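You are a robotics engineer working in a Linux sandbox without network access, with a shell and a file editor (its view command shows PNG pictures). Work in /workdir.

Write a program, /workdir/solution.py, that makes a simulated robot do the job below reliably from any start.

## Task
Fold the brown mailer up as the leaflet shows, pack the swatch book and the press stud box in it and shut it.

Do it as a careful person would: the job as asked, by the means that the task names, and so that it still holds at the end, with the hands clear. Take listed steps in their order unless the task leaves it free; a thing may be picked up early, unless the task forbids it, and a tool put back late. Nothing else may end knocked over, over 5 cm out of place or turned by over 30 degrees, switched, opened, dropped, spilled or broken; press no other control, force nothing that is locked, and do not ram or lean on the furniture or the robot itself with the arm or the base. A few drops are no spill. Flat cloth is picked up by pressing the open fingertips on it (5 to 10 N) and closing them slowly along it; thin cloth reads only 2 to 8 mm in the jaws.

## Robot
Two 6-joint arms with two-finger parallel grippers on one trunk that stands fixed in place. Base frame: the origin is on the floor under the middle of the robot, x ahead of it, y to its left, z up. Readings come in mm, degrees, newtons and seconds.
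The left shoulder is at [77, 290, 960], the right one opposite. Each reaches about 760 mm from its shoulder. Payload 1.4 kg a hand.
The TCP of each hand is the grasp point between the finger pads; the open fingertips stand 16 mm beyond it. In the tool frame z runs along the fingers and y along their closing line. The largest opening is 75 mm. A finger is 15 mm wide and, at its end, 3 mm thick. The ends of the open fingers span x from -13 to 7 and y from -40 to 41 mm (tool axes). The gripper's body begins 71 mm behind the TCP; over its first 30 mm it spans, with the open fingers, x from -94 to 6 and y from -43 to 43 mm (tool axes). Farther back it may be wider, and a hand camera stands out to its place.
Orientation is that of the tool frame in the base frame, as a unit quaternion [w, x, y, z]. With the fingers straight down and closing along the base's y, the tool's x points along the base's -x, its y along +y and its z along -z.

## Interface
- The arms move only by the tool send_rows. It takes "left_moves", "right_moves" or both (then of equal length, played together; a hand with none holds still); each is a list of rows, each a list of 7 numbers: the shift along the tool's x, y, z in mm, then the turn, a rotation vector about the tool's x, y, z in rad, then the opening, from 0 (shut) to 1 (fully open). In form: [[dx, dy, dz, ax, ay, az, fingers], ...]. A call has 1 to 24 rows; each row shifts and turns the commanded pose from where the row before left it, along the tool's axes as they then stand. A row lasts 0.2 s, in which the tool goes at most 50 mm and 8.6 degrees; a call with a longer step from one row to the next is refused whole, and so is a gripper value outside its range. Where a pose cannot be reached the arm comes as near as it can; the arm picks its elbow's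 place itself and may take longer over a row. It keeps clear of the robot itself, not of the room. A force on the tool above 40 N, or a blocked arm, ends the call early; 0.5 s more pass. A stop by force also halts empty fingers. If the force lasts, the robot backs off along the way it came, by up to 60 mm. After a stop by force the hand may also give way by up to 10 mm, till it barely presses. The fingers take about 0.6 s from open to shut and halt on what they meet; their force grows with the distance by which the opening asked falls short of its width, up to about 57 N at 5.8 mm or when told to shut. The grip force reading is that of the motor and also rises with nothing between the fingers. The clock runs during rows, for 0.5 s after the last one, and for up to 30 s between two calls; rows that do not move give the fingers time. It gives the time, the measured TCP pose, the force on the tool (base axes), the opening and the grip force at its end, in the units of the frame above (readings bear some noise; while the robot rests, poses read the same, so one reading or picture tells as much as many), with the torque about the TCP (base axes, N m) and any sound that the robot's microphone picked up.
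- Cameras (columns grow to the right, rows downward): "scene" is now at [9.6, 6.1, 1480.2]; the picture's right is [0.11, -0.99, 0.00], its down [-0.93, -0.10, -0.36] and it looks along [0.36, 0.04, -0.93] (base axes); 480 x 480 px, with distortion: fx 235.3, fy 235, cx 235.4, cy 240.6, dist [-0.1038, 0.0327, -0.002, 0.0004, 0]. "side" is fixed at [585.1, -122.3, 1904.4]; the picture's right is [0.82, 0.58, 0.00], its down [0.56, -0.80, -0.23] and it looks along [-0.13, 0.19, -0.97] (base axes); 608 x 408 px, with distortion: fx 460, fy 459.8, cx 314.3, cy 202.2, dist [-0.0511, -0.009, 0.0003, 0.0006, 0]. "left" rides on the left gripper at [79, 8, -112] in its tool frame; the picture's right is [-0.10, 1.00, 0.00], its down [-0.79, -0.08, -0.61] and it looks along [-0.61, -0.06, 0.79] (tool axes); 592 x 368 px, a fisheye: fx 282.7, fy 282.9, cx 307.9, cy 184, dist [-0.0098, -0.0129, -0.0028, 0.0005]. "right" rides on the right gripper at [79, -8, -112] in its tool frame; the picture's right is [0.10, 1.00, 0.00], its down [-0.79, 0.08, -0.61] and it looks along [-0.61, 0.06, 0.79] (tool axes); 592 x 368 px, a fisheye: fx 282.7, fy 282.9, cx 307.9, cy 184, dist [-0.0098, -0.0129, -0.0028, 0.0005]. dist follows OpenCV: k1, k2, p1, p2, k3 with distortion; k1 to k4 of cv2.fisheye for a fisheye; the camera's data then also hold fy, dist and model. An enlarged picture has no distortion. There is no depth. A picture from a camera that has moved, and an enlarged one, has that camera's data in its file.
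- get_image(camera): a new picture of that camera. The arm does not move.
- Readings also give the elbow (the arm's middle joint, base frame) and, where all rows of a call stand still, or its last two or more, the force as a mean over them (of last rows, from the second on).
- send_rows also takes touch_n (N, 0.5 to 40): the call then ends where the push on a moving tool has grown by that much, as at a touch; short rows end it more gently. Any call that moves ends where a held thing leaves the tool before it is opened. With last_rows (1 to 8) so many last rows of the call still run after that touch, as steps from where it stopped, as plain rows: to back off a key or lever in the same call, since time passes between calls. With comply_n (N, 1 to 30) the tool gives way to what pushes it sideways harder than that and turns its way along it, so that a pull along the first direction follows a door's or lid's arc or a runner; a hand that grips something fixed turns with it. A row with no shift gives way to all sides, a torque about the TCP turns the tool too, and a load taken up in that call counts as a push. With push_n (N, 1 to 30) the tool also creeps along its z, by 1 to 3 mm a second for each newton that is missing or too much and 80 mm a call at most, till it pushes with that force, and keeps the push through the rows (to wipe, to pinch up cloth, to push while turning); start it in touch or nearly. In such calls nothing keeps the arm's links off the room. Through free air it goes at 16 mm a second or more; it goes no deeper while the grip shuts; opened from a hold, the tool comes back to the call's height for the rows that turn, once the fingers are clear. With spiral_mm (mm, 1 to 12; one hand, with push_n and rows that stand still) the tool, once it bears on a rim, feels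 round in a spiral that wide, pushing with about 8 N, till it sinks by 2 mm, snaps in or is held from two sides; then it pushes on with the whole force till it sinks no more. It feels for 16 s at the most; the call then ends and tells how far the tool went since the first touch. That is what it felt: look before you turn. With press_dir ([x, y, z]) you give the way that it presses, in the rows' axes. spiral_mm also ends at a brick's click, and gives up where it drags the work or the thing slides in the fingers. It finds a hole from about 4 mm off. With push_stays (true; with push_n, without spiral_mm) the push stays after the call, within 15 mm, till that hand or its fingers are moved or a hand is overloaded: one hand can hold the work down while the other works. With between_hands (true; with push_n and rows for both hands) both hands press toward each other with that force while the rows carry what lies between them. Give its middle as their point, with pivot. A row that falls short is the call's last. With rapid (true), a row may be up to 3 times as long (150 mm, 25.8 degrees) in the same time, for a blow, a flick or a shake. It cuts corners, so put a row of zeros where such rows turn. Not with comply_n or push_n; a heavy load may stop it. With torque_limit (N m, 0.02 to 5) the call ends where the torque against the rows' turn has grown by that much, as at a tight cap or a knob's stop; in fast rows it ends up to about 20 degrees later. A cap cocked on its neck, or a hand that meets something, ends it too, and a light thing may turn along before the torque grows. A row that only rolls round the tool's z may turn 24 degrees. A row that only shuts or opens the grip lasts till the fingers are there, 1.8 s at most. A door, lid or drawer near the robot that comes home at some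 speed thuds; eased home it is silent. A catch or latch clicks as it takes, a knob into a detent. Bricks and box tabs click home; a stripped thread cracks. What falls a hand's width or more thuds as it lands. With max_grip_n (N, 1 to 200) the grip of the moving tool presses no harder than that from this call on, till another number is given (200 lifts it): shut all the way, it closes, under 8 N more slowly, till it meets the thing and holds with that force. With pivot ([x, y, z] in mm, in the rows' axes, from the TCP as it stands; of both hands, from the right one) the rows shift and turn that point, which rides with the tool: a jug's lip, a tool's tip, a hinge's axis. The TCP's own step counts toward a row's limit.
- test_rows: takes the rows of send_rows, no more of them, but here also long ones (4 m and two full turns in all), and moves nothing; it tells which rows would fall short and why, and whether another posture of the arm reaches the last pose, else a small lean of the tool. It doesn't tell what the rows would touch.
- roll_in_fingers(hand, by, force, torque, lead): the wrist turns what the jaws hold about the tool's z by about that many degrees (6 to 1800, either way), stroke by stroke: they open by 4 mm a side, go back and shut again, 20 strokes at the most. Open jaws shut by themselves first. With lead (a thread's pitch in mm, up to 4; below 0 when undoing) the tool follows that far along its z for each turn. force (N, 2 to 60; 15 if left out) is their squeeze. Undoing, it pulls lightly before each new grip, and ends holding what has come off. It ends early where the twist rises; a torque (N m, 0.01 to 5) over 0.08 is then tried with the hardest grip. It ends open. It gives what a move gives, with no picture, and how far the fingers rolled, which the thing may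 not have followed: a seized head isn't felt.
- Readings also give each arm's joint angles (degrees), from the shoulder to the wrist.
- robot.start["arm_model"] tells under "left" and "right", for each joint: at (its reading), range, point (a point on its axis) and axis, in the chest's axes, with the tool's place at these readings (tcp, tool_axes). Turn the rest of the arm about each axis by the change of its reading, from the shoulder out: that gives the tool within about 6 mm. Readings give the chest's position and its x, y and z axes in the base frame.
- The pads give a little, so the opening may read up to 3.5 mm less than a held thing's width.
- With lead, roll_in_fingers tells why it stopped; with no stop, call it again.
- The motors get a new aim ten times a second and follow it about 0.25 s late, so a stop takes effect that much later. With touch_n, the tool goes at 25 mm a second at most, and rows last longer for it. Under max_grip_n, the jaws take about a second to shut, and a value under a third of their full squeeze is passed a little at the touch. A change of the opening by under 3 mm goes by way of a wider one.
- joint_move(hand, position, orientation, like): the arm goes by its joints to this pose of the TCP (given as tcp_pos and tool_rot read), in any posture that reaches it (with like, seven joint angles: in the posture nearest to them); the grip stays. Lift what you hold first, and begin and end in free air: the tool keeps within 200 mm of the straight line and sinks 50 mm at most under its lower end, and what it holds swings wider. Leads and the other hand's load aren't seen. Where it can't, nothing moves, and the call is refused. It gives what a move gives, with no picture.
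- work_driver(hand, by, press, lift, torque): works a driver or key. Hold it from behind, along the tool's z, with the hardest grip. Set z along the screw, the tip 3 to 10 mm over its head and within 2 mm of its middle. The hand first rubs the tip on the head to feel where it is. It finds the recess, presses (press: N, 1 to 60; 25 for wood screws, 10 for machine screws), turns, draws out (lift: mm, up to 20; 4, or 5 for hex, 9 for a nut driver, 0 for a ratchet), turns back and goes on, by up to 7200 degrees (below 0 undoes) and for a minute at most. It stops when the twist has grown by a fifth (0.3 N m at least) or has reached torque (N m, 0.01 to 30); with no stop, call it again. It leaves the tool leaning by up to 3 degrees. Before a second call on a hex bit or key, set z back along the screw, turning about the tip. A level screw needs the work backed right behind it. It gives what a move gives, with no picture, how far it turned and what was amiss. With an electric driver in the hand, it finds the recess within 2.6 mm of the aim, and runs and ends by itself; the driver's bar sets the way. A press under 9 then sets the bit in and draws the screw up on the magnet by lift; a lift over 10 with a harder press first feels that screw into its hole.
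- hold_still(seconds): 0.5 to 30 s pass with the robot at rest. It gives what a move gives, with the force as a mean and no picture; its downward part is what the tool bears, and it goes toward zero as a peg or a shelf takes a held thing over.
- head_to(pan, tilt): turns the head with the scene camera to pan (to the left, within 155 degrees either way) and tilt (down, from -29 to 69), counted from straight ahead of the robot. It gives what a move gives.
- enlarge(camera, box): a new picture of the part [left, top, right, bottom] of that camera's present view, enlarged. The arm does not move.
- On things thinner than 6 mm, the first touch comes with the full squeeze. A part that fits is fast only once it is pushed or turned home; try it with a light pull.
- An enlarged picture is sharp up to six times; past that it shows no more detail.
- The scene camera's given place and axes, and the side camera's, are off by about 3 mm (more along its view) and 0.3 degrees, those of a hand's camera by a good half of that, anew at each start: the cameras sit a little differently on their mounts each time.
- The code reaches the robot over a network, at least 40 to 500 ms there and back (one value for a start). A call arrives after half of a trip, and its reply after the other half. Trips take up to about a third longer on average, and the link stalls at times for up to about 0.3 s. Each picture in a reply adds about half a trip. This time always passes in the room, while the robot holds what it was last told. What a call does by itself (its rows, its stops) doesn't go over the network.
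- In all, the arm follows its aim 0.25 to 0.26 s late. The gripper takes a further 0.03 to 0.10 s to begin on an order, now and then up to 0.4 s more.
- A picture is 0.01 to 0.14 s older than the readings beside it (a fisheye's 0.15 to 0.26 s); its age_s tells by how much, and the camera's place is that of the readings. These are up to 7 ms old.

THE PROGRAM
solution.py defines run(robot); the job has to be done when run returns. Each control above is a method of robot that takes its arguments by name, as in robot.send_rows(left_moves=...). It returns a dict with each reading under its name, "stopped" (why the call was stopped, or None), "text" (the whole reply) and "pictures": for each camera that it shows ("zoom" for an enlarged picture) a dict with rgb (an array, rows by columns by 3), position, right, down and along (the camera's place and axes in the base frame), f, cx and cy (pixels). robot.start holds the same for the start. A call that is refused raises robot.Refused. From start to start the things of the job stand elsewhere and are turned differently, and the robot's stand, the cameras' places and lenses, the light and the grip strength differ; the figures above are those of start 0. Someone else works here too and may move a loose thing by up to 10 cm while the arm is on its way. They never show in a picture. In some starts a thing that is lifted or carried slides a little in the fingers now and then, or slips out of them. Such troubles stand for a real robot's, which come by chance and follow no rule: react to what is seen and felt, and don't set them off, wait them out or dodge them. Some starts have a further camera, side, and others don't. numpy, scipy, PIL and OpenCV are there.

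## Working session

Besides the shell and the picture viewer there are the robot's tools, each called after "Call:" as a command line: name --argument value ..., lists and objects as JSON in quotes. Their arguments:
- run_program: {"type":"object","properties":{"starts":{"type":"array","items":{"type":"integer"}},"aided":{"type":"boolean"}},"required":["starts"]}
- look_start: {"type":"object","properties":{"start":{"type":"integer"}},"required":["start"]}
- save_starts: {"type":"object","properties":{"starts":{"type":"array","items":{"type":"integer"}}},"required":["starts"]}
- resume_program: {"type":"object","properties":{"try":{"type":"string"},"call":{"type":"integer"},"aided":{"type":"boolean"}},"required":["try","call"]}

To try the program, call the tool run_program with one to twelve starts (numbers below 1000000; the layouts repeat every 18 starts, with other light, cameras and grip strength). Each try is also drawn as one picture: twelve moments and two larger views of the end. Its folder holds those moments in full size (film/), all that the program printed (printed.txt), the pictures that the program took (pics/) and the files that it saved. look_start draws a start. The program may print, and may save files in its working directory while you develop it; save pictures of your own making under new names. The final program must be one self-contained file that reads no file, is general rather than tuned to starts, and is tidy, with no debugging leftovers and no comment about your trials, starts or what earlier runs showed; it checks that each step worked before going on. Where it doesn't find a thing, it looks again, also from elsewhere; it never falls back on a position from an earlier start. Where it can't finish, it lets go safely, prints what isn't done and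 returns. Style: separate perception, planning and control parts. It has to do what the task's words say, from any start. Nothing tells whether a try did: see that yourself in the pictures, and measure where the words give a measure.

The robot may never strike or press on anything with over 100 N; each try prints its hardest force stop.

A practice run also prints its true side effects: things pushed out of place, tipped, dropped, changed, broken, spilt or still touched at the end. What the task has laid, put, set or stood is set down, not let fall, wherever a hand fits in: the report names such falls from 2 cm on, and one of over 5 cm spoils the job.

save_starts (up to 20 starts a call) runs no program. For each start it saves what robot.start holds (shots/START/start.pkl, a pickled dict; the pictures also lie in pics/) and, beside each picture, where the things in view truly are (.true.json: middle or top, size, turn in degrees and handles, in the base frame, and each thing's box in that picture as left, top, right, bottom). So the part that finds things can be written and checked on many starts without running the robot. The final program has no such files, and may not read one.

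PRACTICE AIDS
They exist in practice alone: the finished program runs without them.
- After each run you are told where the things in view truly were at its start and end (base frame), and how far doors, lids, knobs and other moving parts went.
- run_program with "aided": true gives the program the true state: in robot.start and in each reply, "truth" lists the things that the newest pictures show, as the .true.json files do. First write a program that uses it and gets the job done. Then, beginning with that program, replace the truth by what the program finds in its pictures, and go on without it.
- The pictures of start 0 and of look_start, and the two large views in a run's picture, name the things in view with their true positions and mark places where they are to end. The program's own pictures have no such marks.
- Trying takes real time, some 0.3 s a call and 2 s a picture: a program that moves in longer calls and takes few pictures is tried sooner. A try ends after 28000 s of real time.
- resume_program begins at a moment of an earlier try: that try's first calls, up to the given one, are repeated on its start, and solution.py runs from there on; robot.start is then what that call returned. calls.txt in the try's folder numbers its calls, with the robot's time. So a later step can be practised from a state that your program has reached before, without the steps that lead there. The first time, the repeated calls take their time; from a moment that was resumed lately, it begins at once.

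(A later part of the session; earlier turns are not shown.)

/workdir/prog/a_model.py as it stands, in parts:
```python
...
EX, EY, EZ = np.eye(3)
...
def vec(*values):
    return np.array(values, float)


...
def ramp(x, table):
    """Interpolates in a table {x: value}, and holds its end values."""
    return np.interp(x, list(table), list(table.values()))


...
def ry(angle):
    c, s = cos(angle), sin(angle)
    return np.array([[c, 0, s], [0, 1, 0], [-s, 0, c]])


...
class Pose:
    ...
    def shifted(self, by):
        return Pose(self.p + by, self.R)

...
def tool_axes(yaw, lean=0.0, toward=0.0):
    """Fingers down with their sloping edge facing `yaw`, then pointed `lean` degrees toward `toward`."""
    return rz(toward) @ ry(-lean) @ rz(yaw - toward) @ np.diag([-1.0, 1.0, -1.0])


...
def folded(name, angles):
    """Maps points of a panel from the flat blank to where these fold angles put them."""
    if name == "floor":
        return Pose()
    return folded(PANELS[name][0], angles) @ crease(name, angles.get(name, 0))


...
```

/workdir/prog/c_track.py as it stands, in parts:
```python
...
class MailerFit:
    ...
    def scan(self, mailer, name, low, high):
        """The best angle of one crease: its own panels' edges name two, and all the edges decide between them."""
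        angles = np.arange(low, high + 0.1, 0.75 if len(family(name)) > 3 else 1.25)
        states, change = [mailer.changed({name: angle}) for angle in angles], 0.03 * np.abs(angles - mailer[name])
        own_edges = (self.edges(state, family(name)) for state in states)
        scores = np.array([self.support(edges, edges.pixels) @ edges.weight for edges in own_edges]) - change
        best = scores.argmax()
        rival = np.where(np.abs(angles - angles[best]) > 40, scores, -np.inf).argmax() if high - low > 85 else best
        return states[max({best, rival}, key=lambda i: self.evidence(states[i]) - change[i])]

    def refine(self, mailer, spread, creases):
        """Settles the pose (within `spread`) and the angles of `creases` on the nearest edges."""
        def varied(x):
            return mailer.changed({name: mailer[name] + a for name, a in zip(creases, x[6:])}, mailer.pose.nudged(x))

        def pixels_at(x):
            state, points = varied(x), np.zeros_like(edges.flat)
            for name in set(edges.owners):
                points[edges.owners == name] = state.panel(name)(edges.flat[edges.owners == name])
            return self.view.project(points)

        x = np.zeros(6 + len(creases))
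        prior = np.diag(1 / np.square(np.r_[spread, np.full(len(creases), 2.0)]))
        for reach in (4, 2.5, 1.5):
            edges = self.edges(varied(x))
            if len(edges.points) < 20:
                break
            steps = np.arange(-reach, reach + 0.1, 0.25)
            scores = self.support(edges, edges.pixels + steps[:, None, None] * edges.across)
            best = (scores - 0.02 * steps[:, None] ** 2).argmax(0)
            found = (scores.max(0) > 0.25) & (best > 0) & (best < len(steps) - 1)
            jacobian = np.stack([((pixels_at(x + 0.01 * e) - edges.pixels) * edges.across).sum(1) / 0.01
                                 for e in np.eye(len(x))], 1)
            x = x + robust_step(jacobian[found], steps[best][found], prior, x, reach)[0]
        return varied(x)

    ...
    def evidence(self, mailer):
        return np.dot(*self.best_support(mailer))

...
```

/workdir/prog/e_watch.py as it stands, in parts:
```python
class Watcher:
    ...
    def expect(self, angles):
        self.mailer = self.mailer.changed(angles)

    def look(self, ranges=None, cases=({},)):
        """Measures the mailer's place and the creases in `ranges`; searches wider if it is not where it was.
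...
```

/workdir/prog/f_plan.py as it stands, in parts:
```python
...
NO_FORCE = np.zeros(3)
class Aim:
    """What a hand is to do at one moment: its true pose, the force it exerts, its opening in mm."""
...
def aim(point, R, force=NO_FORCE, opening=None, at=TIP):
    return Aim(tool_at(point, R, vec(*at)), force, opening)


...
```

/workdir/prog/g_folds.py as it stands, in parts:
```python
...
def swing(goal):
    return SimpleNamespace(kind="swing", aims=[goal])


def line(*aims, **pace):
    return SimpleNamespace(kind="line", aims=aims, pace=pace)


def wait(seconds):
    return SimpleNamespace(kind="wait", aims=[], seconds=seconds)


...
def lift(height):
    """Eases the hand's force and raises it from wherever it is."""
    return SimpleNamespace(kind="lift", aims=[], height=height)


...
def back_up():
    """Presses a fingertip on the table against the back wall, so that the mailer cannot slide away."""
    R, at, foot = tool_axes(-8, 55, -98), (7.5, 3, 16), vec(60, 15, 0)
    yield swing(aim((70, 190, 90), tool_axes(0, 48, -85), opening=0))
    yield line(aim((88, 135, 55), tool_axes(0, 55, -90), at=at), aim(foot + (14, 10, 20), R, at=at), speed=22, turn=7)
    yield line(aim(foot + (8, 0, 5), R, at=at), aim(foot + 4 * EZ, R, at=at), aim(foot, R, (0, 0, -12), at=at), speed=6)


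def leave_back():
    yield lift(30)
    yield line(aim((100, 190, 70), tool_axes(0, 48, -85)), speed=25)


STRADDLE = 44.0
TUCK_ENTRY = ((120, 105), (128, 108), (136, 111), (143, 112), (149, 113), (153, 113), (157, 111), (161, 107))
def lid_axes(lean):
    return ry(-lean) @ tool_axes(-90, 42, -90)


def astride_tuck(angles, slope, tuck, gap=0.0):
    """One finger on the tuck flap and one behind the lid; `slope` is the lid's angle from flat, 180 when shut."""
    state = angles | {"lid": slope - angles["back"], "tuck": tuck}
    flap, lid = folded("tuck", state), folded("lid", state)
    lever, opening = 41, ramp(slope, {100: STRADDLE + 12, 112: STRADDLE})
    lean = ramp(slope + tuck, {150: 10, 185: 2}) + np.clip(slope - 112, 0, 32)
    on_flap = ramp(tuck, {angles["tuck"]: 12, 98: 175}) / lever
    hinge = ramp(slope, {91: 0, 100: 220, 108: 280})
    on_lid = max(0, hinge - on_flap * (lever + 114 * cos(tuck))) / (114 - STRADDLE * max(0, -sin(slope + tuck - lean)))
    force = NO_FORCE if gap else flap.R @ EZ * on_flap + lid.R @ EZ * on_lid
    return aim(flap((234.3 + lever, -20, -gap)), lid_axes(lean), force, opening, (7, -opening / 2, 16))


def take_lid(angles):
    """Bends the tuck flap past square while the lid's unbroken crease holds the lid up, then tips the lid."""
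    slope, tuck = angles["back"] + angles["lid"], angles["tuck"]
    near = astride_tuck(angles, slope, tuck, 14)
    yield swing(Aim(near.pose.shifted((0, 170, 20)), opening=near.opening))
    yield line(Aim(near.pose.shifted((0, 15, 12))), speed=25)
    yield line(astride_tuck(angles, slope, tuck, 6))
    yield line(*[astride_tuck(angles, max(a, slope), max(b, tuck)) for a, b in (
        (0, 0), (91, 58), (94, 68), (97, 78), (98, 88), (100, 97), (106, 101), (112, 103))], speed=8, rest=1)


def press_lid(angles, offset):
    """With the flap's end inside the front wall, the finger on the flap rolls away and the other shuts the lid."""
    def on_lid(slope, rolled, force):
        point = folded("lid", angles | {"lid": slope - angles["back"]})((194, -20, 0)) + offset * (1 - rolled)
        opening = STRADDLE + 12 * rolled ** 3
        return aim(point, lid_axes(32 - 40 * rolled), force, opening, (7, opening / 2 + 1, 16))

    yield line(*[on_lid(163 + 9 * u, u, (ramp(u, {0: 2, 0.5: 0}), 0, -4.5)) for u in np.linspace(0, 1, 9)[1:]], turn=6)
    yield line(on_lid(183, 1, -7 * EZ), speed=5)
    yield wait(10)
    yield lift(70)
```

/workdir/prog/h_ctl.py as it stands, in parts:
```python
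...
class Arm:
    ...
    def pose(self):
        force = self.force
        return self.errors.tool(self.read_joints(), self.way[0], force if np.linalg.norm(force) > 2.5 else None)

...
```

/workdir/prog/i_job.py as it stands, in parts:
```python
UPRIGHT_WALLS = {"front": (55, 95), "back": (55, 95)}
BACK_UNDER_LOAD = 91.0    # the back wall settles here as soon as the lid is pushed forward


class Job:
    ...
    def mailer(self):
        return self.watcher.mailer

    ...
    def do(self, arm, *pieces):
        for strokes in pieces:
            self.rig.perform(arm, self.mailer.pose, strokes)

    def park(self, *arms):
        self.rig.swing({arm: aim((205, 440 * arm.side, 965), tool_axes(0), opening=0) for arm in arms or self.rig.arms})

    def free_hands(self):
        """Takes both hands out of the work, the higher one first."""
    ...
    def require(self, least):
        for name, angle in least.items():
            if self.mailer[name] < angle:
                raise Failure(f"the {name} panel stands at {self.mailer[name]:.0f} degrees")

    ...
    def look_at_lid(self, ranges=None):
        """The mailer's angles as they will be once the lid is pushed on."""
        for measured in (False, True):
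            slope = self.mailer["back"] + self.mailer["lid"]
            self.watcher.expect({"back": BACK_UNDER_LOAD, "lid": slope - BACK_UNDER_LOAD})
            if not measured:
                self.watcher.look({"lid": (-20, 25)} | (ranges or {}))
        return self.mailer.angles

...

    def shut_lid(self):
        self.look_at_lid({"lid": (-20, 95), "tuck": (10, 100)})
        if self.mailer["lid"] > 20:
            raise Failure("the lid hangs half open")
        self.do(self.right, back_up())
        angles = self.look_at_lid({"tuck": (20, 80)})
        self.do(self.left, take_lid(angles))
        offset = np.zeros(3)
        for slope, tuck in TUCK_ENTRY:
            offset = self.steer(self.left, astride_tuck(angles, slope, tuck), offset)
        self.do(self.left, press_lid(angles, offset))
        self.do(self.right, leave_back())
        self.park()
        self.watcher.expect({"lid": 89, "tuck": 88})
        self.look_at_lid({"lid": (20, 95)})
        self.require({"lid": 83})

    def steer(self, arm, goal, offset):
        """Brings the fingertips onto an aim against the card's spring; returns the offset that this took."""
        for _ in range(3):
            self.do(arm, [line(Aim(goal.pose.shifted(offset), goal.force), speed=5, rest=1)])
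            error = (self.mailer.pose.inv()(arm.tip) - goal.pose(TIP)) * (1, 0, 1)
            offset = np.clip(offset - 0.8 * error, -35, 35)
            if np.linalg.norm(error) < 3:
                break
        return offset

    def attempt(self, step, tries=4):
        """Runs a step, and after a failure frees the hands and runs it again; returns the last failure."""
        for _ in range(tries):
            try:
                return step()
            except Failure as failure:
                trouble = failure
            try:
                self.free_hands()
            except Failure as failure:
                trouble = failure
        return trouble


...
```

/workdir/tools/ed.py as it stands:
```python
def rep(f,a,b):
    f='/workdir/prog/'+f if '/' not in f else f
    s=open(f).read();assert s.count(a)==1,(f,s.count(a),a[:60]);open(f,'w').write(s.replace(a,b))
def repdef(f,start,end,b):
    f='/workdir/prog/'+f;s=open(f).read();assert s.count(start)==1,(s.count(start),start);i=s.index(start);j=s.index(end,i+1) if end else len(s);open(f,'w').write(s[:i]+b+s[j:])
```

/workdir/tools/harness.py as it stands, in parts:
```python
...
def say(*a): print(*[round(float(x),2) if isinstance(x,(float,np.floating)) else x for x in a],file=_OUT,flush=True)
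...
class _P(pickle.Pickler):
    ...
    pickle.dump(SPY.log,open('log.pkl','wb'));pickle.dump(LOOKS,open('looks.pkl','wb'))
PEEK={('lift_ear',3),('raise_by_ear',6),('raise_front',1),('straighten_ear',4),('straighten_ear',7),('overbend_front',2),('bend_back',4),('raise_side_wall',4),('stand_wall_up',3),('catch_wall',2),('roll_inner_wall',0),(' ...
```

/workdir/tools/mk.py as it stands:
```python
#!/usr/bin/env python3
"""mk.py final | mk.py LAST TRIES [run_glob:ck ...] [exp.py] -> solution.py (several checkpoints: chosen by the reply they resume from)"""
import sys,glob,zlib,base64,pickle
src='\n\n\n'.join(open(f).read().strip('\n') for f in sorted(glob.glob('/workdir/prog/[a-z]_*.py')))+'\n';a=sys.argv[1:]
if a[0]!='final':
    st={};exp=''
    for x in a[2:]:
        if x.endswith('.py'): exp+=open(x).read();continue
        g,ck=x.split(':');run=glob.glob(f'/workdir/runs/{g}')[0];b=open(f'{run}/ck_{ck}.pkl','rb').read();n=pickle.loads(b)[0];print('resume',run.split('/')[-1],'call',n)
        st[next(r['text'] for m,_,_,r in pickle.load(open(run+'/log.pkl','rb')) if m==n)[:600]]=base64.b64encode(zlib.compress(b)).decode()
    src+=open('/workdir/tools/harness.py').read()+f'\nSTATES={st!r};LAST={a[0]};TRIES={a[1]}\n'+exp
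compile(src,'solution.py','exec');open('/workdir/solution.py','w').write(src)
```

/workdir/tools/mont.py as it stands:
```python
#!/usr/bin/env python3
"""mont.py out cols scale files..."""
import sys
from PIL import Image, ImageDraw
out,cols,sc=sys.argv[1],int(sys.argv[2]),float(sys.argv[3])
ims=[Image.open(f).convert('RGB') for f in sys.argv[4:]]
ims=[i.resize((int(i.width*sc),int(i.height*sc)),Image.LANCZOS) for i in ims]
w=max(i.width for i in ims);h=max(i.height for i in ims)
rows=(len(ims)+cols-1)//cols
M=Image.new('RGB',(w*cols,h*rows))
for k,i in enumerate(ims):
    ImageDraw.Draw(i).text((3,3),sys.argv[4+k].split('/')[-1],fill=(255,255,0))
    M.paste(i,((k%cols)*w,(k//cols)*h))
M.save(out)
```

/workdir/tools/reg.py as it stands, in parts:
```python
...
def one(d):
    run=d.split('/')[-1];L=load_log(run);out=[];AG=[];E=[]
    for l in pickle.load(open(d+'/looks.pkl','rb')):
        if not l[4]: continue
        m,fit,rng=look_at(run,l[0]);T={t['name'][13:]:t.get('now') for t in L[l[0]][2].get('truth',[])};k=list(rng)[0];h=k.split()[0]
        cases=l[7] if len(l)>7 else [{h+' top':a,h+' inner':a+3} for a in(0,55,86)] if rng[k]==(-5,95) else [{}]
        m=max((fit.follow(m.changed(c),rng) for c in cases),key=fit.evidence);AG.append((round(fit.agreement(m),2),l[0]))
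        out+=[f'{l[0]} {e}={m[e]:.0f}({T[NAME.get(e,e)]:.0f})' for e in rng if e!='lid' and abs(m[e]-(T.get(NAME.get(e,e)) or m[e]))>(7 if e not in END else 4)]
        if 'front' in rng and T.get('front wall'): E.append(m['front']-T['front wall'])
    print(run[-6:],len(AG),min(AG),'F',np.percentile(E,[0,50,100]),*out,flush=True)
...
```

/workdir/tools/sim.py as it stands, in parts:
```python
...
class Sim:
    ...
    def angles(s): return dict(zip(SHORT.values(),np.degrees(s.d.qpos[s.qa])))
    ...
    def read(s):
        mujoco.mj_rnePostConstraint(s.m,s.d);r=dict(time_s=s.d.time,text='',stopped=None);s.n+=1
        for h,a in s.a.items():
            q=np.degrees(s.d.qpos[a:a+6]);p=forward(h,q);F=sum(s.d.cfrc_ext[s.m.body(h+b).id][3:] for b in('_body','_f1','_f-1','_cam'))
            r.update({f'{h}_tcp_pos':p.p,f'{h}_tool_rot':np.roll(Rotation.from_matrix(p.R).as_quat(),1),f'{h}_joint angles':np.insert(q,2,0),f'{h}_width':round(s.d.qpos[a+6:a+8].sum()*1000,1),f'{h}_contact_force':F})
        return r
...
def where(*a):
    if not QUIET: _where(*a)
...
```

```bash
cd /workdir && cat tools/vw.py; python3 tools/vw.py 065_start93:359 065_start93:409 065_start93:436; grep -h "lid=.*tuck" runs/065_*/out.txt | grep -v "lid=9" | awk '{print $NF, $(NF-1)}' | tr '\n' ';'; grep -n "B=" runs/065_start93/out.txt | cut -c1-120 | tail -8
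```

```text
exec(open('/workdir/tools/plib.py').read())
def dots(fit,m,s=1):
    im=cv2.resize(np.uint8(np.clip(fit.view.rgb,0,255))[...,::-1],None,fx=s,fy=s);e=fit.edges(m);sc=fit.best_support(m)[0]
    for p,v in zip(e.pixels,sc): cv2.circle(im,(int(p[0]*s+.5),int(p[1]*s+.5)),1,(0,255,0) if v>.1 else (0,0,255),-1)
    return im
if __name__=='__main__':
    I=[]
    for a in sys.argv[1:]:
        run,n=a.split(':');m,fit,rng=look_at(run,int(n));m=fit.follow(m,rng or {})
        I.append(np.vstack([dots(fit,m),cv2.cvtColor(np.uint8(255*fit.features[...,1]),8)]))
    cv2.imwrite('/workdir/pics/m.png',np.hstack(I))
tuck=51(47) lid=-10(-1);tuck=51(47) lid=-10(-1);tuck=49 lid=-10(-1);tuck=53(49) lid=-11(-1);tuck=53(49) lid=-11(-1);tuck=53 lid=-11(-1);tuck=52(49) lid=-10(-1);tuck=52(49) lid=-10(-1);tuck=52 lid=-10(-1);tuck=53(50) lid=-10(-1);tuck=53(50) lid=-10(-1);tuck=53 lid=-9(-1);tuck=52(49) lid=-9(0);tuck=52(49) lid=-9(0);tuck=52 lid=-9(0);tuck=53(50) lid=-10(-1);tuck=53(50) lid=-10(-1);tuck=53 lid=-10(-1);tuck=52(49) lid=-11(-2);tuck=52(49) lid=-11(-2);tuck=52 lid=-9(-0);tuck=52(48) lid=-11(-1);tuck=51(48) lid=-10(-1);tuck=52 lid=-10(-1);tuck=51(48) lid=-11(-1);tuck=51(48) lid=-10(-1);tuck=50 lid=-11(-1);tuck=51(47) lid=-9(1);tuck=50(47) lid=-9(1);tuck=51 lid=-9(1);tuck=50(46) lid=-7(3);tuck=49(46) lid=-7(3);tuck=49 lid=-7(3);tuck=50(46) lid=-8(2);tuck=49 lid=-6(2);tuck=49 lid=-6(2);32:[208] 402,-2,-1 [ 6.  3. -0.] 0.92 F=74 B=74 Lfe=-2 Lbe=-2
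33:[217] 402,-2,-1 [ 6.  3. -0.] 0.94 F=74 B=73 Lfe=79 Lbe=77
37:[228] 402,-2,-1 [ 6.  3. -0.] 0.92 F=74 B=73
38:[233] 402,-2,-1 [ 6.  3. -0.] 0.93 F=89 B=84
39:[235] 402,-2,-1 [ 6.  3. -0.] 0.91 F=87 B=85
40:[237] 402,-2,-1 [ 6.  3. -0.] 0.93 F=90 B=86
46:[268] 403,-5,-1 [ 6.  3. -0.] 0.98 F=90 B=87 Rfe=75 Rbe=74
47:[279] 403,-5,-1 [ 5.  2. -0.] 0.91 F=90 B=86 Rfe=91 Rbe=88
```

View /workdir/pics/m.png

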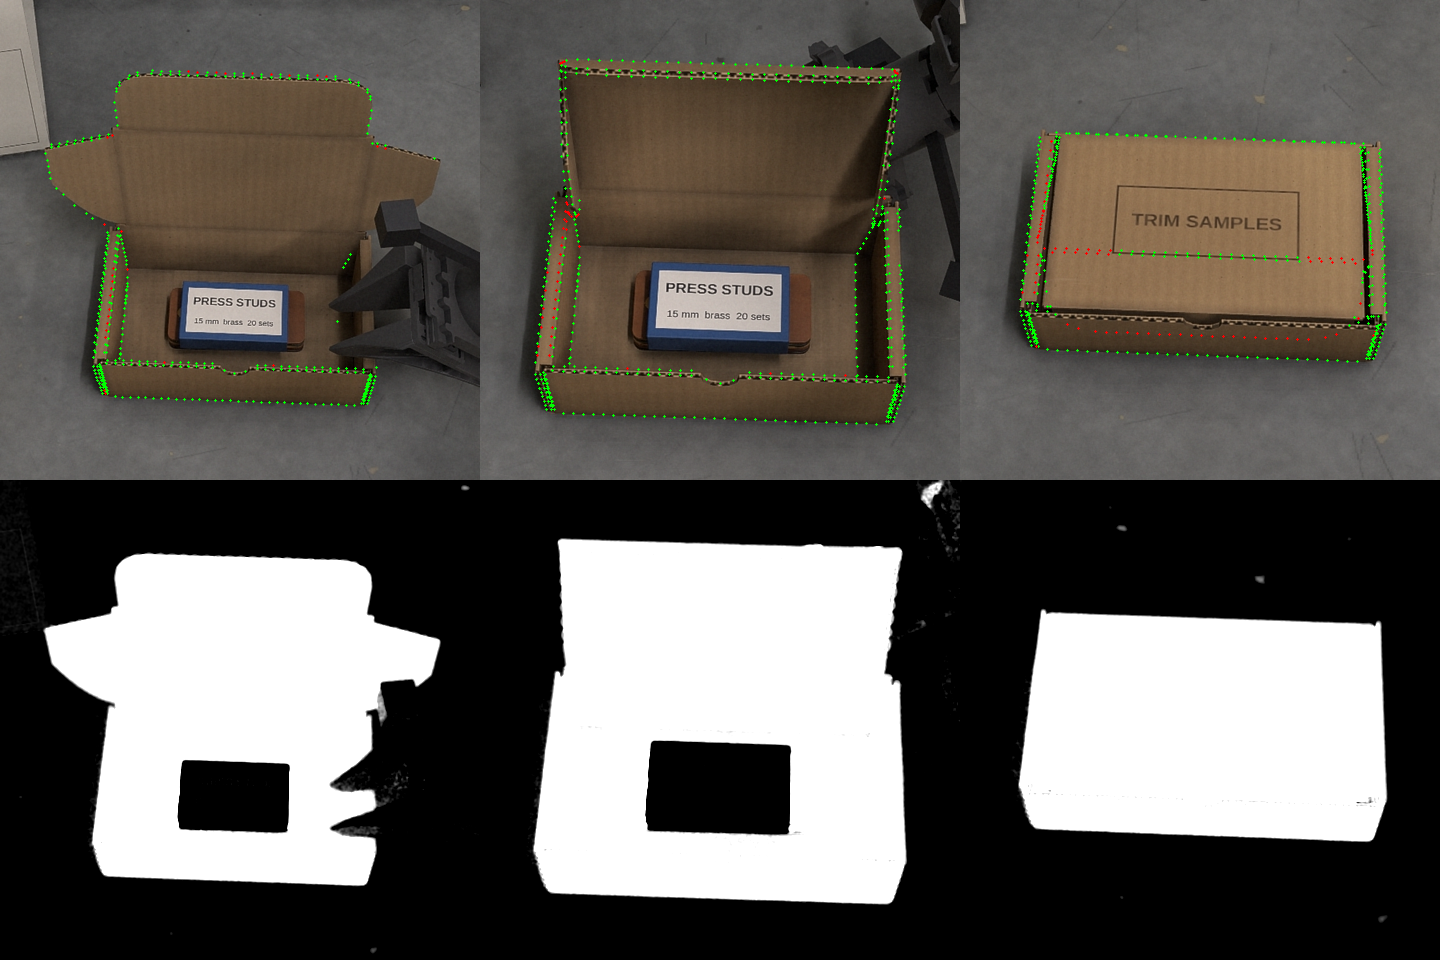

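```bash
cd /workdir && (time python3 tools/reg.py 065 063) 2>&1 | cut -c1-170 > /tmp/reg0.txt; python3 - <<'E'
exec(open('tools/ed.py').read())
rep('c_track.py','''        """The best angle of one crease: its own panels' edges name two, and all the edges decide between them."""''','''        """The best angle of one crease: its own panels' edges name a few, and all the edges decide between them."""''')
rep('c_track.py','''        return states[max({best, rival}, key=lambda i: self.evidence(states[i]) - change[i])]''','''        expected = np.where(change < 0.2, scores, -np.inf).argmax() if change[best] > 0.45 > 3 * change.min() else best
        return states[max({best, rival, expected}, key=lambda i: self.evidence(states[i]) - change[i])]''')
E
sed -i "s/        if 'front' in rng and T.get/        if rng.get('lid')==(20,95): out.append('LID%.0f'%m['lid'])\n&/" tools/reg.py; cat /tmp/reg0.txt
```

```text
Still running in the background as job /tmp/bash_jobs.1000/1081a691ac3d (pid 13069).
```

```bash
cd /workdir && cat /tmp/reg0.txt | sort | cut -c1-150; python3 - <<'E'
exec(open('tools/ed.py').read())
repdef('c_track.py','''        best = scores.argmax()
        rival''','''    def refine(''','''        apart = np.abs(angles - angles[scores.argmax()])
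        stretches = (apart == 0, (apart > 40) & (high - low > 85), (apart > 15) & (np.abs(angles - mailer[name]) < 7))
        named = [np.where(stretch, scores, -np.inf).argmax() for stretch in stretches if stretch.any()]
        return states[max(named, key=lambda i: self.evidence(states[i]) - change[i])]

''')
E
(python3 tools/reg.py 065 063 2>&1 | cut -c1-170 > /tmp/reg1.txt) > /dev/null 2>&1 &
sed -n '/^def item_spots/,$p' prog/d_room.py; grep -n "class Item" -A32 prog/*.py | cut -d- -f3- | head -60
```

```text
art101 30 (0.9, 156) F [-0.9  0.2  0.8]
art102 29 (0.83, 266) F [-1.5  0.   0.8]
art103 29 (0.88, 348) F [-0.8 -0.5  0.3] 354 right wing=-8(-1)
art107 29 (0.86, 432) F [-0.9 -0.5  0.9]
art113 29 (0.86, 396) F [-1.1  0.3  0.9]
art115 30 (0.83, 258) F [-1.3 -0.6  0.1]
art117 29 (0.81, 245) F [-1.3  0.3  1. ] 371 right wing=-8(-1)
art124 29 (0.86, 417) F [-0.6 -0.3  0.5]
real	14m19.475s
sys	0m49.802s
tart72 29 (0.9, 260) F [-1.2 -0.5  0.7]
tart73 29 (0.83, 451) F [-1.2 -0.7  0.4]
tart75 30 (0.89, 175) F [-0.9 -0.7  0.2]
tart77 5 (0.97, 144) F [-0.4  0.3  1. ]
tart79 29 (0.89, 263) F [-1.8 -0.5  0.3]
tart82 30 (0.87, 297) F [-0.9 -0.4 -0.2]
tart85 30 (0.87, 259) F [-0.6 -0.4  0.2] 399 right wing=-8(-1)
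tart86 35 (0.65, 276) F [-1.2 -0.6  0.7]
tart88 33 (0.76, 286) F [-1.  -0.6  0.6]
tart89 29 (0.88, 387) F [-0.8 -0.5  1.2] 393 right wing=-8(-1)
tart91 29 (0.9, 356) F [-1.1 -0.7  0.2]
tart93 33 (0.84, 436) F [-1.6 -0.4  0.9]
tart94 34 (0.88, 219) F [-0.8 -0.4  1.4]
tart96 29 (0.85, 427) F [-0.5 -0.2  1. ]
user	26m41.933s
def item_spots(view, item, corner, count=3):
    """The places on the table that stand out most in an item's colour."""
    xs, ys = (np.arange(start - 40, start + size, 4.0) for start, size in zip(corner, TABLE_SIZE))
    rgb, shown = top_view(view, xs, ys, TABLE_Z + item.size[2])
    colour = np.float32(np.clip(item.colour(rgb) - np.median(item.colour(rgb)), 0, 2) * shown)
    score = cv2.GaussianBlur(colour, (0, 0), 6) - cv2.GaussianBlur(colour, (0, 0), 16)
    score[:10], score[:, :10] = 0, 0
    for _ in range(count):
        row, column = np.unravel_index(score.argmax(), score.shape)
        cv2.circle(score, (int(column), int(row)), 20, 0, -1)
        yield vec(xs[row], ys[column], TABLE_Z)


def find_item(view, item, near):
    """The pose of an item that lies flat at the height of the point `near`, or None if it is not seen whole."""
    low, base, top, eye = near[:2] - 130, near[2], near[2] + item.size[2], view.pose.p
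    rgb, shown = top_view(view, low[0] + np.arange(260), low[1] + np.arange(260), top)
    colour = item.colour(cv2.GaussianBlur(rgb, (0, 0), 1))
    mask = np.uint8((colour > np.clip(np.median(colour), -0.4, 0.4) + 1) & shown)
    mask = cv2.morphologyEx(cv2.medianBlur(mask, 3), cv2.MORPH_CLOSE, np.ones((9, 9)))
    around = np.array([(cos(a), sin(a)) for a in range(0, 360, 5)]).T

    def misfit(x, hull):
        corners = Pose((x[0], x[1], base), rz(x[2]))(item.corners) - eye
        shadow = eye[:2] + corners[:, :2] * (top - eye[2]) / corners[:, 2:]
        swell = (hull @ around).max(0) - (shadow @ around).max(0)
        return swell - np.clip(swell.mean(), -1, 2)

    best = (1.6 / unit(eye - near)[2], None)
    for contour in cv2.findContours(mask, cv2.RETR_EXTERNAL, cv2.CHAIN_APPROX_SIMPLE)[0]:
        hull = np.float32(cv2.convexHull(contour)[:, 0, ::-1] + low)
        if 0.6 < cv2.contourArea(hull) / item.size[:2].prod() < 2.5:
            centre, (a, b), angle = cv2.minAreaRect(hull)
            fit = least_squares(misfit, [*centre, angle + 90 * (b > a)], args=(hull,), loss="soft_l1", diff_step=1e-5)
            if np.abs(fit.fun).mean() < best[0]:
                best = (np.abs(fit.fun).mean(), Pose((*fit.x[:2], base), rz(fit.x[2])))
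    return best[1]


prog/a_model.py:404:class Item:
    """A thing to be packed: a block with rounded corners, its origin under its middle and X along it."""

    def __init__(self, name, size, rounding, colour):
        self.name, self.size, self.colour = name, vec(*size), colour
        angles = np.array([quarter + a for quarter in range(0, 360, 90) for a in (1, 45, 89)])
        around = np.c_[cos(angles), sin(angles)]
        outline = np.sign(around) * (self.size[:2] / 2 - rounding) + rounding * around
        self.corners = np.r_[flat(outline), flat(outline) + size[2] * EZ]
        self.foot = np.r_[flat(outline[1::3]), edge_samples(outline, 18)[0]]


class Room:
    """What stands fixed: the table, given by its near right corner, the leaflet stand and the arms' plate."""

    def __init__(self, corner, leaflet):
        self.corner = corner
        self.solids = [solid(ARM_PLATE)] + ([placed_solid(solid(LEAFLET), leaflet)] if leaflet else [])

    def gap(self, points, others=()):
        """About how far each point is from the nearest solid."""
        planes = np.array(self.solids + list(others))
        return (planes[..., :3] @ points.T + planes[..., 3:]).max(1).min(0)

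    def arm_gap(self, hand, pose, others=()):
        """About how much room the gripper's body, its camera, the wrist and the forearm have."""
        joints, axes, _ = arm_chain(hand, inverse(hand, pose)[0])
        centres = np.r_[pose([(-25, 0, -85), (-65, 0, -85), (-44, 0, -150), (83, 0, -120)]),
                        [joints[4] + 70 * SIDE[hand] * axes[4], joints[3], (joints[3] + joints[2]) / 2]]
        return (self.gap(centres, others) - (45, 45, 38, 28, 36, 42, 38)).min()
```

```bash
cd /workdir && python3 - <<'E'
exec(open('tools/ed.py').read())
rep('g_folds.py','''    state = angles | {"lid": slope - angles["back"], "tuck": tuck}
    flap''','''    at_rest = angles["back"] + angles["lid"]
    slope, tuck = max(slope, at_rest), max(tuck, angles["tuck"])
    state = angles | {"lid": slope - angles["back"], "tuck": tuck}
    flap''')
rep('g_folds.py','''    hinge = ramp(slope, {91: 0, 100: 220, 108: 280})
''','''    hinge = min(ramp(slope, {91: 0, 100: 220, 108: 280}), (slope - at_rest) * ramp(at_rest, {100: 30, 120: 8, 140: 6}))
''')
repdef('g_folds.py','def take_lid(',None,'''def take_lid(angles):
    """Bends the tuck flap past square while the lid's crease holds the lid up, then tips the lid."""
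    near = astride_tuck(angles, 0, 0, 14)
    yield swing(Aim(near.pose.shifted((0, 170, 20)), opening=near.opening))
    yield line(Aim(near.pose.shifted((0, 15, 12))), speed=25)
    yield line(astride_tuck(angles, 0, 0, 6))
    yield line(*[astride_tuck(angles, slope, tuck) for slope, tuck in (
        (0, 0), (91, 58), (94, 68), (97, 78), (98, 88), (100, 97), (106, 101), (112, 103))], speed=8, rest=1)


def on_lid(angles, slope, force=NO_FORCE, rolled=1.0, offset=0.0):
    point = folded("lid", angles | {"lid": slope - angles["back"]})((194, -20, 0)) + offset * (1 - rolled)
    opening = STRADDLE + 12 * rolled ** 3
    return aim(point, lid_axes(32 - 40 * rolled), force, opening, (7, opening / 2 + 1, 16))


def roll_off_tuck(angles, offset):
    """With the flap's end inside the front wall, the finger on the flap rolls away and the other takes the lid."""
    yield line(*[on_lid(angles, 163 + 9 * u, (ramp(u, {0: 2, 0.5: 0}), 0, -4.5), u, offset)
                 for u in np.linspace(0, 1, 9)[1:]], turn=6)


def reach_lid(angles):
    near = on_lid(angles, angles["back"] + angles["lid"] - 6)
    yield swing(Aim(near.pose.shifted(60 * EZ), opening=near.opening))
    yield line(near)


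def press_lid(angles):
    yield line(on_lid(angles, 183, -7 * EZ), speed=5)
    yield wait(10)
    yield lift(70)
''')
rep('i_job.py','''self.watcher.look({"lid": (-20, 25)} | (ranges or {}))''','''self.watcher.look({"lid": self.mailer["lid"] + vec(-15, 30)} | (ranges or {}))''')
repdef('i_job.py','    def shut_lid(','    def steer(','''    def shut_lid(self):
        angles = self.look_at_lid({"lid": (-20, 95), "tuck": (10, 100)})
        if angles["lid"] < LID_HELD_BY_TUCK:
            self.tuck_in()
        else:
            self.do(self.left, reach_lid(angles), press_lid(angles))
        self.park()
        self.watcher.expect({"lid": 89, "tuck": 88})
        self.look_at_lid({"lid": (20, 95)})
        self.require({"lid": 83})

    def tuck_in(self):
        """Leads the tuck flap in behind the front wall and presses the lid down."""
        self.do(self.right, back_up())
        angles = self.look_at_lid({"tuck": (20, 80)})
        self.do(self.left, take_lid(angles))
        offset = np.zeros(3)
        for slope, tuck in TUCK_ENTRY:
            offset = self.steer(self.left, astride_tuck(angles, slope, tuck), offset)
        self.do(self.left, roll_off_tuck(angles, offset), press_lid(angles))
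        self.do(self.right, leave_back())

''')
rep('i_job.py','''pushed forward
''','''pushed forward
LID_HELD_BY_TUCK = 64     # a free lid springs back farther than this
''')
rep('i_job.py','def attempt(self, step, tries=4)','def attempt(self, step, tries=6)')
E
cat > exp/half.py <<'E'
PEEK={('take_lid',2),('take_lid',3),('roll_off_tuck',0),('press_lid',1)}
def experiment(job):
    angles=job.look_at_lid({"lid": (-20, 95), "tuck": (10, 100)})
    job.do(job.right,back_up())
    R=ry(-5)@tool_axes(-90,42,-90)
    def a(s,g=0,f=0,y=0):
        p=folded('lid',angles|{'lid':s-angles['back']});return aim(p((222,y,-g)),R,p.R@EZ*f,0)
    job.do(job.left,[swing(Aim(a(82,14,y=150).pose.shifted((0,0,50)),opening=0)),line(Aim(a(82,14).pose.shifted((0,0,50))),a(82,14),speed=25),line(*[a(s,3,2.5) for s in range(90,171,10)],speed=8,rest=10),line(a(155,3),a(140,3),a(125,3)),lift(60)])
    job.do(job.right,leave_back());job.park()
    job.watcher.expect({"lid": 89, "tuck": 88});job.look_at_lid({"lid": (20, 95)})
E
sed -i "s/('press_lid',0),('press_lid',2)/('roll_off_tuck',0),('press_lid',1)/" tools/harness.py
tools/mk.py 10 2 065_start91:9 exp/half.py
```

```text
resume 065_start91 call 388
```

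Call:
resume_program --try "065_start91" --call 388 --aided true

```text
start 91: the program ran to its end; ended at 897 s after 17 calls; force stops 0; side effects: none; picture: runs/066_start91/film.png
truly, at the start (base frame, mm): brown mailer middle [400.0, 24.0, 741.0], turned -99.0 degrees; swatch book middle [398.0, 350.0, 748.0], turned 32.0 degrees; brown mailer inside top [404.0, 23.0, 743.0], turned -99.0 degrees; press stud box middle [481.0, -319.0, 749.0], turned -173.0 degrees; brown mailer right front ear middle [294.0, -87.0, 741.0], turned to -0.0 degrees (shut 90.0, open 0.0); brown mailer right outer wall middle [380.0, -109.0, 741.0], turned to -0.0 degrees (shut 90.0, open 0.0); brown mailer right wall top middle [375.0, -142.0, 741.0], turned to 0.0 degrees (shut 90.0, open 0.0); brown mailer right inner wall middle [370.0, -175.0, 741.0], turned to 0.0 degrees (shut 90.0, open 0.0); brown mailer front wall middle [312.0, 37.0, 741.0], turned to 0.0 degrees (shut 90.0, open 0.0); brown mailer right back ear middle [468.0, -114.0, 741.0], turned to 0.0 degrees (shut 90.0, open 0.0); brown mailer back wall middle [489.0, 10.0, 741.0], turned to -0.0 degrees (shut 90.0, open 0.0); brown mailer right lid wing middle [559.0, -116.0, 741.0], turned to 0.0 degrees (shut 90.0, open 0.0); brown mailer left front ear middle [332.0, 162.0, 741.0], turned to -0.0 degrees (shut 90.0, open 0.0); brown mailer lid middle [576.0, -3.0, 741.0], turned to -0.0 degrees (shut 90.0, open 0.0); brown mailer left outer wall middle [421.0, 156.0, 741.0], turned to -0.0 degrees (shut 90.0, open 0.0); mailer leaflet middle [645.0, 399.0, 873.0], turned -77.0 degrees
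truly, at the end (base frame, mm): brown mailer middle [293.0, -9.0, 741.0], turned -65.0 degrees; swatch book middle [301.0, -7.0, 751.0], turned -66.0 degrees; brown mailer inside top [297.0, -7.0, 743.0], turned -65.0 degrees; press stud box middle [297.0, -4.0, 769.0], turned 114.0 degrees; brown mailer left lid wing middle [279.0, 84.0, 857.0], turned to 95.8 degrees (shut 90.0, open 0.0); brown mailer left wall top middle [250.0, 82.0, 802.0], turned to 92.6 degrees (shut 90.0, open 0.0); brown mailer right front ear middle [304.0, -114.0, 773.0], turned to 89.5 degrees (shut 90.0, open 0.0); brown mailer left back ear middle [279.0, 96.0, 770.0], turned to 89.5 degrees (shut 90.0, open 0.0); brown mailer right wall top middle [336.0, -99.0, 802.0], turned to 92.3 degrees (shut 90.0, open 0.0); brown mailer left outer wall middle [249.0, 85.0, 772.0], turned to 89.6 degrees (shut 90.0, open 0.0); brown mailer right lid wing middle [356.0, -78.0, 857.0], turned to 96.2 degrees (shut 90.0, open 0.0); brown mailer left inner wall middle [252.0, 78.0, 772.0], turned to 86.7 degrees (shut 90.0, open 0.0); brown mailer right outer wall middle [337.0, -102.0, 772.0], turned to 89.6 degrees (shut 90.0, open 0.0); brown mailer right inner wall middle [334.0, -96.0, 772.0], turned to 87.0 degrees (shut 90.0, open 0.0); brown mailer left front ear middle [218.0, 67.0, 773.0], turned to 89.5 degrees (shut 90.0, open 0.0); brown mailer right back ear middle [365.0, -85.0, 770.0], turned to 89.5 degrees (shut 90.0, open 0.0)
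truly, parts that move: brown mailer right front ear turns from 90 (shut) to 0 (open) degrees: -0 at the start, -12.7 to 167 on the way, 89.5 at the end; brown mailer right outer wall turns from 90 (shut) to 0 (open) degrees: -0 at the start, -1.8 to 90.4 on the way, 89.6 at the end; brown mailer right wall top turns from 90 (shut) to 0 (open) degrees: 0 at the start, 0 to 98 on the way, 92.3 at the end; brown mailer right inner wall turns from 90 (shut) to 0 (open) degrees: 0 at the start, 0 to 110.9 on the way, 87 at the end; brown mailer front wall turns from 90 (shut) to 0 (open) degrees: 0 at the start, 0 to 140.2 on the way, 85.7 at the end; brown mailer right back ear turns from 90 (shut) to 0 (open) degrees: 0 at the start, -0.5 to 156.5 on the way, 89.5 at the end; brown mailer back wall turns from 90 (shut) to 0 (open) degrees: -0 at the start, -0 to 91.3 on the way, 91.3 at the end; brown mailer right lid wing turns from 90 (shut) to 0 (open) degrees: 0 at the start, -7.2 to 161.5 on the way, 96.2 at the end
```

```bash
cd /workdir && cat > exp/half.py <<'E'
PEEK={('take_lid',2),('take_lid',3),('roll_off_tuck',0),('press_lid',1)}
_good=TUCK_ENTRY
def experiment(job):
    global TUCK_ENTRY
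    TUCK_ENTRY=((120,103),(128,100),(136,94),(143,88),(149,84),(155,82),(161,82))
    try: job.shut_lid()
    except Failure as f: say('staged',f);job.free_hands()
    TUCK_ENTRY=_good
    b=io.BytesIO();_P(b).dump(JOB);pickle.dump((SPY.n,10,b.getvalue()),open('ck_h.pkl','wb'));say('CK h',SPY.n)
E
tools/mk.py 10 2 065_start91:9 exp/half.py
```

```text
resume 065_start91 call 388
```

Call:
resume_program --try "065_start91" --call 388 --aided true

```text
start 91: the program ran to its end; ended at 1090 s after 134 calls; force stops 0; side effects: none; picture: runs/067_start91/film.png
truly, at the start (base frame, mm): brown mailer middle [400.0, 24.0, 741.0], turned -99.0 degrees; swatch book middle [398.0, 350.0, 748.0], turned 32.0 degrees; brown mailer inside top [404.0, 23.0, 743.0], turned -99.0 degrees; press stud box middle [481.0, -319.0, 749.0], turned -173.0 degrees; brown mailer right front ear middle [294.0, -87.0, 741.0], turned to -0.0 degrees (shut 90.0, open 0.0); brown mailer right outer wall middle [380.0, -109.0, 741.0], turned to -0.0 degrees (shut 90.0, open 0.0); brown mailer right wall top middle [375.0, -142.0, 741.0], turned to 0.0 degrees (shut 90.0, open 0.0); brown mailer right inner wall middle [370.0, -175.0, 741.0], turned to 0.0 degrees (shut 90.0, open 0.0); brown mailer front wall middle [312.0, 37.0, 741.0], turned to 0.0 degrees (shut 90.0, open 0.0); brown mailer right back ear middle [468.0, -114.0, 741.0], turned to 0.0 degrees (shut 90.0, open 0.0); brown mailer back wall middle [489.0, 10.0, 741.0], turned to -0.0 degrees (shut 90.0, open 0.0); brown mailer right lid wing middle [559.0, -116.0, 741.0], turned to 0.0 degrees (shut 90.0, open 0.0); brown mailer left front ear middle [332.0, 162.0, 741.0], turned to -0.0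 degrees (shut 90.0, open 0.0); brown mailer lid middle [576.0, -3.0, 741.0], turned to -0.0 degrees (shut 90.0, open 0.0); brown mailer left outer wall middle [421.0, 156.0, 741.0], turned to -0.0 degrees (shut 90.0, open 0.0); mailer leaflet middle [645.0, 399.0, 873.0], turned -77.0 degrees
truly, at the end (base frame, mm): brown mailer middle [399.0, -3.0, 741.0], turned -91.0 degrees; swatch book middle [405.0, -6.0, 751.0], turned -90.0 degrees; brown mailer inside top [403.0, -3.0, 743.0], turned -91.0 degrees; press stud box middle [403.0, -1.0, 769.0], turned 90.0 degrees; brown mailer right wall top middle [398.0, -104.0, 802.0], turned to 92.4 degrees (shut 90.0, open 0.0); brown mailer right lid wing middle [395.0, -93.0, 817.0], turned to 96.2 degrees (shut 90.0, open 0.0); brown mailer right front ear middle [366.0, -103.0, 770.0], turned to 89.5 degrees (shut 90.0, open 0.0); brown mailer left wall top middle [400.0, 97.0, 802.0], turned to 92.6 degrees (shut 90.0, open 0.0); brown mailer left lid wing middle [397.0, 86.0, 817.0], turned to 95.8 degrees (shut 90.0, open 0.0); brown mailer right outer wall middle [398.0, -107.0, 772.0], turned to 89.6 degrees (shut 90.0, open 0.0); brown mailer left outer wall middle [400.0, 100.0, 772.0], turned to 89.6 degrees (shut 90.0, open 0.0); brown mailer right inner wall middle [398.0, -100.0, 772.0], turned to 87.0 degrees (shut 90.0, open 0.0); brown mailer left inner wall middle [400.0, 93.0, 772.0], turned to 86.7 degrees (shut 90.0, open 0.0)
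truly, parts that move: brown mailer right front ear turns from 90 (shut) to 0 (open) degrees: -0 at the start, -0 to 89.6 on the way, 89.5 at the end; brown mailer right outer wall turns from 90 (shut) to 0 (open) degrees: -0 at the start, -0 to 89.6 on the way, 89.6 at the end; brown mailer right wall top turns from 90 (shut) to 0 (open) degrees: 0 at the start, 0 to 92.8 on the way, 92.4 at the end; brown mailer right inner wall turns from 90 (shut) to 0 (open) degrees: 0 at the start, 0 to 87 on the way, 87 at the end; brown mailer front wall turns from 90 (shut) to 0 (open) degrees: 0 at the start, 0 to 91.3 on the way, 91.3 at the end; brown mailer right back ear turns from 90 (shut) to 0 (open) degrees: 0 at the start, 0 to 89.5 on the way, 89.5 at the end; brown mailer back wall turns from 90 (shut) to 0 (open) degrees: -0 at the start, -0 to 91.3 on the way, 91.3 at the end; brown mailer right lid wing turns from 90 (shut) to 0 (open) degrees: 0 at the start, 0 to 96.4 on the way, 96.2 at the end
```

```bash
cd /workdir && cat runs/067*/out.txt | cut -c1-150; tail -42 runs/067*/det.txt | cut -c1-120 | sed 's/ F=.*lid=/ lid=/'; tools/mont.py pics/m.png 5 0.6 runs/067*/pk_*; sort /tmp/reg1.txt | cut -c1-100 | head -0
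```

```text
[389] 399,6,-1 [-1.  1. -0.] 0.93 lid=-10(-1) tuck=51(48)
[393] 399,6,-1 [-1.  1. -0.] 0.93 lid=-10(-1) tuck=50
[419] 398,6,-1 [-1.  2.  1.] 0.79 lid=52
staged the lid panel stands at 53 degrees
CK h 429
[430] 397,6,-1 [-2.  2.  1.] 0.89 lid=52 tuck=76
[434] 398,6,-1 [-1.  2.  1.] 0.88 lid=52 tuck=76
[466] 397,4,-0 [-2.  1.  1.] 0.72 lid=53
!! FAIL 466 the lid panel stands at 53 degrees
[477] 397,4,-0 [-2.  1.  1.] 0.78 lid=53 tuck=52
[481] 398,4,-0 [-1.  1.  1.] 0.78 lid=53 tuck=54
[512] 398,-2,-0 [-1.  1.  1.] 0.72 lid=53
!! FAIL 512 the lid panel stands at 54 degrees
!! GAVE UP shut the lid the lid panel stands at 54 degrees
455 l  0 line tip [-25. -32.  93.] err [47. -7. 53.] F [ 0.7 -3.2 -7.9] w 43.8 0.1
456 l  0 line tip [-26. -32.  92.] err [47. -7. 52.] F [ 0.6 -2.9 -7.6] w 43.8 0.1
457 l roll_off_tuck 0 line tip [-50. -23.  76.] err [-7.  3. -7.] F [ 1.7 -0.7 -2.4] w 56.2 0.0
    roll_off_tuck0 lid=87 tuck=45 Lw=96 Lt=93 Rfe=90 Rbe=90 Rw=96 Ro=90 Rt=92 Ri=87
459 l press_lid 0 line tip [-49. -25.  77.] err [-5. -0.  8.] F [  2.   -3.3 -15.5] w 55.8 0.0
460 l press_lid 1 wait tip [-49. -25.  76.] err [-5.  0.  8.] F [  2.4  -2.4 -13.2] w 55.8 0.0
    press_lid1 lid=87 tuck=42 Lw=96 Lt=93 Rfe=90 Rbe=90 Rw=96 Ro=90 Rt=92 Ri=87
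462 l press_lid 2 lift tip [-47. -25. 140.] err [-3. -0.  2.] F [0.2 0.  0.4] w 56.2 0.0
463 r leave_back 0 lift tip [ 69. -14.  33.] err [ 1. -1.  0.] F [-1.3 -0.6  1.1] w 0.0 37.4
464 r leave_back 1 line tip [ 103. -191.   73.] err [ 3. -1.  3.] F [-0.6 -0.8  0.9] w 0.0 37.1
478 r back_up 0 swing tip [  71. -194.   91.] err [ 1. -4.  1.] F [ 1.7  0.3 -0.3] w 0.0 36.8
479 r back_up 1 line tip [ 82. -21.  24.] err [1. 1. 2.] F [ 2.4  0.9 -0.9] w 0.0 37.2
480 r back_up 2 line tip [ 68. -14.   4.] err [ 0. -2.  2.] F [  1.6  -0.7 -13.8] w 0.0 37.5
482 l take_lid 0 swing tip [-62. 145. 171.] err [0. 0. 4.] F [-0.3 -0.  -0.1] w 43.7 0.0
483 l take_lid 1 line tip [-63.  -8. 156.] err [-0.  2. -3.] F [ 0.5 -1.8 -0.1] w 43.7 0.0
484 l take_lid 2 line tip [-61. -23. 136.] err [-1.  2. -4.] F [ 0.5 -1.7 -0.3] w 43.7 0.0
    take_lid2 lid=54 tuck=49 Lbe=90 Lw=96 Rfe=90 Rbe=90 Rw=96 Ro=90 Rt=92 Ri=87
486 l take_lid 3 line tip [-35. -23. 107.] err [ 2.  2. -1.] F [ 2.7 -0.7 -1.6] w 43.8 0.1
    take_lid3 lid=75 tuck=58 Lw=96 Lt=93 Rfe=90 Rbe=90 Rw=96 Ro=90 Rt=92 Ri=87
488 l  0 line tip [-21. -20. 114.] err [14.  6.  6.] F [ 0.9  0.3 -0.7] w 43.7 0.0
489 l  0 line tip [-23. -18. 117.] err [24.  7. 14.] F [-0.5  0.6  0.4] w 43.5 0.0
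490 l  0 line tip [-32. -17. 109.] err [25.  8. 14.] F [-0.1 -0.3 -1.6] w 43.5 0.0
491 l  0 line tip [-32. -17. 107.] err [25.  8. 13.] F [-0.7  0.3 -1. ] w 43.5 0.0
492 l  0 line tip [-32. -18. 106.] err [23.  7. 13.] F [ 0.1 -0.3  0.1] w 43.5 0.1
493 l  0 line tip [-32. -18. 106.] err [22.  7. 13.] F [ 0.6 -0.5 -0.2] w 43.7 0.1
494 l  0 line tip [-32. -20.  99.] err [22.  5. 15.] F [ 0.6  0.2 -1.9] w 43.5 0.1
495 l  0 line tip [-31. -23.  93.] err [24.  2. 18.] F [-0.   0.8 -2.9] w 43.5 0.1
496 l  0 line tip [-32. -21.  90.] err [24.  5. 17.] F [ 0.1  0.1 -0.4] w 43.5 0.1
497 l  0 line tip [-31. -23.  87.] err [27.  2. 22.] F [-0.4  0.4 -2.1] w 43.5 0.1
498 l  0 line tip [-30. -26.  89.] err [31. -0. 28.] F [-0.1  0.6 -2.9] w 43.5 0.0
499 l  0 line tip [-29. -26.  88.] err [35. -1. 32.] F [ 0.3 -2.1 -3.4] w 43.5 0.1
500 l  0 line tip [-29. -30.  90.] err [43. -5. 46.] F [-0.5 -2.2 -6. ] w 43.4 0.0
501 l  0 line tip [-28. -34.  91.] err [44. -9. 51.] F [ 1.7 -3.5 -9.2] w 43.4 0.1
502 l  0 line tip [-28. -33.  90.] err [44. -8. 50.] F [ 0.9 -3.2 -7.8] w 43.4 0.0
503 l roll_off_tuck 0 line tip [-50. -26.  75.] err [-7. -1. -8.] F [ 2.  -0.3 -1.3] w 56.2 0.1
    roll_off_tuck0 lid=87 tuck=45 Lw=96 Lt=93 Rfe=90 Rbe=90 Rw=96 Ro=90 Rt=92 Ri=87
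505 l press_lid 0 line tip [-50. -28.  77.] err [-6. -2.  8.] F [  3.2  -3.1 -14.1] w 55.7 0.1
506 l press_lid 1 wait tip [-50. -28.  77.] err [-6. -3.  8.] F [  2.2  -2.  -12.8] w 55.8 0.0
    press_lid1 lid=87 tuck=43 Lw=96 Lt=93 Rfe=90 Rbe=90 Rw=96 Ro=90 Rt=92 Ri=87
508 l press_lid 2 lift tip [-48. -25. 140.] err [-3.  0.  2.] F [ 0.1 -0.5  1. ] w 56.2 0.1
509 r leave_back 0 lift tip [ 69. -14.  34.] err [ 2. -1.  1.] F [-1.5 -0.   0.5] w 0.0 37.7
510 r leave_back 1 line tip [ 107. -190.   74.] err [ 7. -0.  4.] F [-2.8  0.6  0.2] w 0.0 37.4
```

```bash
cd /workdir && grep -n "take_lid[23]\|roll_off_tuck0" runs/067*/det.txt | cut -c1-50 | head; tools/mont.py pics/m.png 4 0.8 runs/067*/pk_430* runs/067*/pk_4[34]*take* runs/067*/pk_477*
```

```text
7:    take_lid2 F=86 B=85 tuck=48 Lbe=90 Li=86 Rfe
9:    take_lid3 F=86 B=90 lid=21 tuck=102 Lbe=90 L
20:    roll_off_tuck0 F=86 B=91 lid=84 tuck=49 Lw=
33:    take_lid2 F=86 B=91 lid=57 tuck=58 Lbe=90 L
35:    take_lid3 F=86 B=91 lid=75 tuck=58 Lw=96 Lt
53:    roll_off_tuck0 F=91 B=91 lid=87 tuck=45 Lw=
66:    take_lid2 F=91 B=91 lid=54 tuck=49 Lbe=90 L
68:    take_lid3 F=91 B=91 lid=75 tuck=58 Lw=96 Lt
85:    roll_off_tuck0 F=91 B=91 lid=87 tuck=45 Lw=
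```

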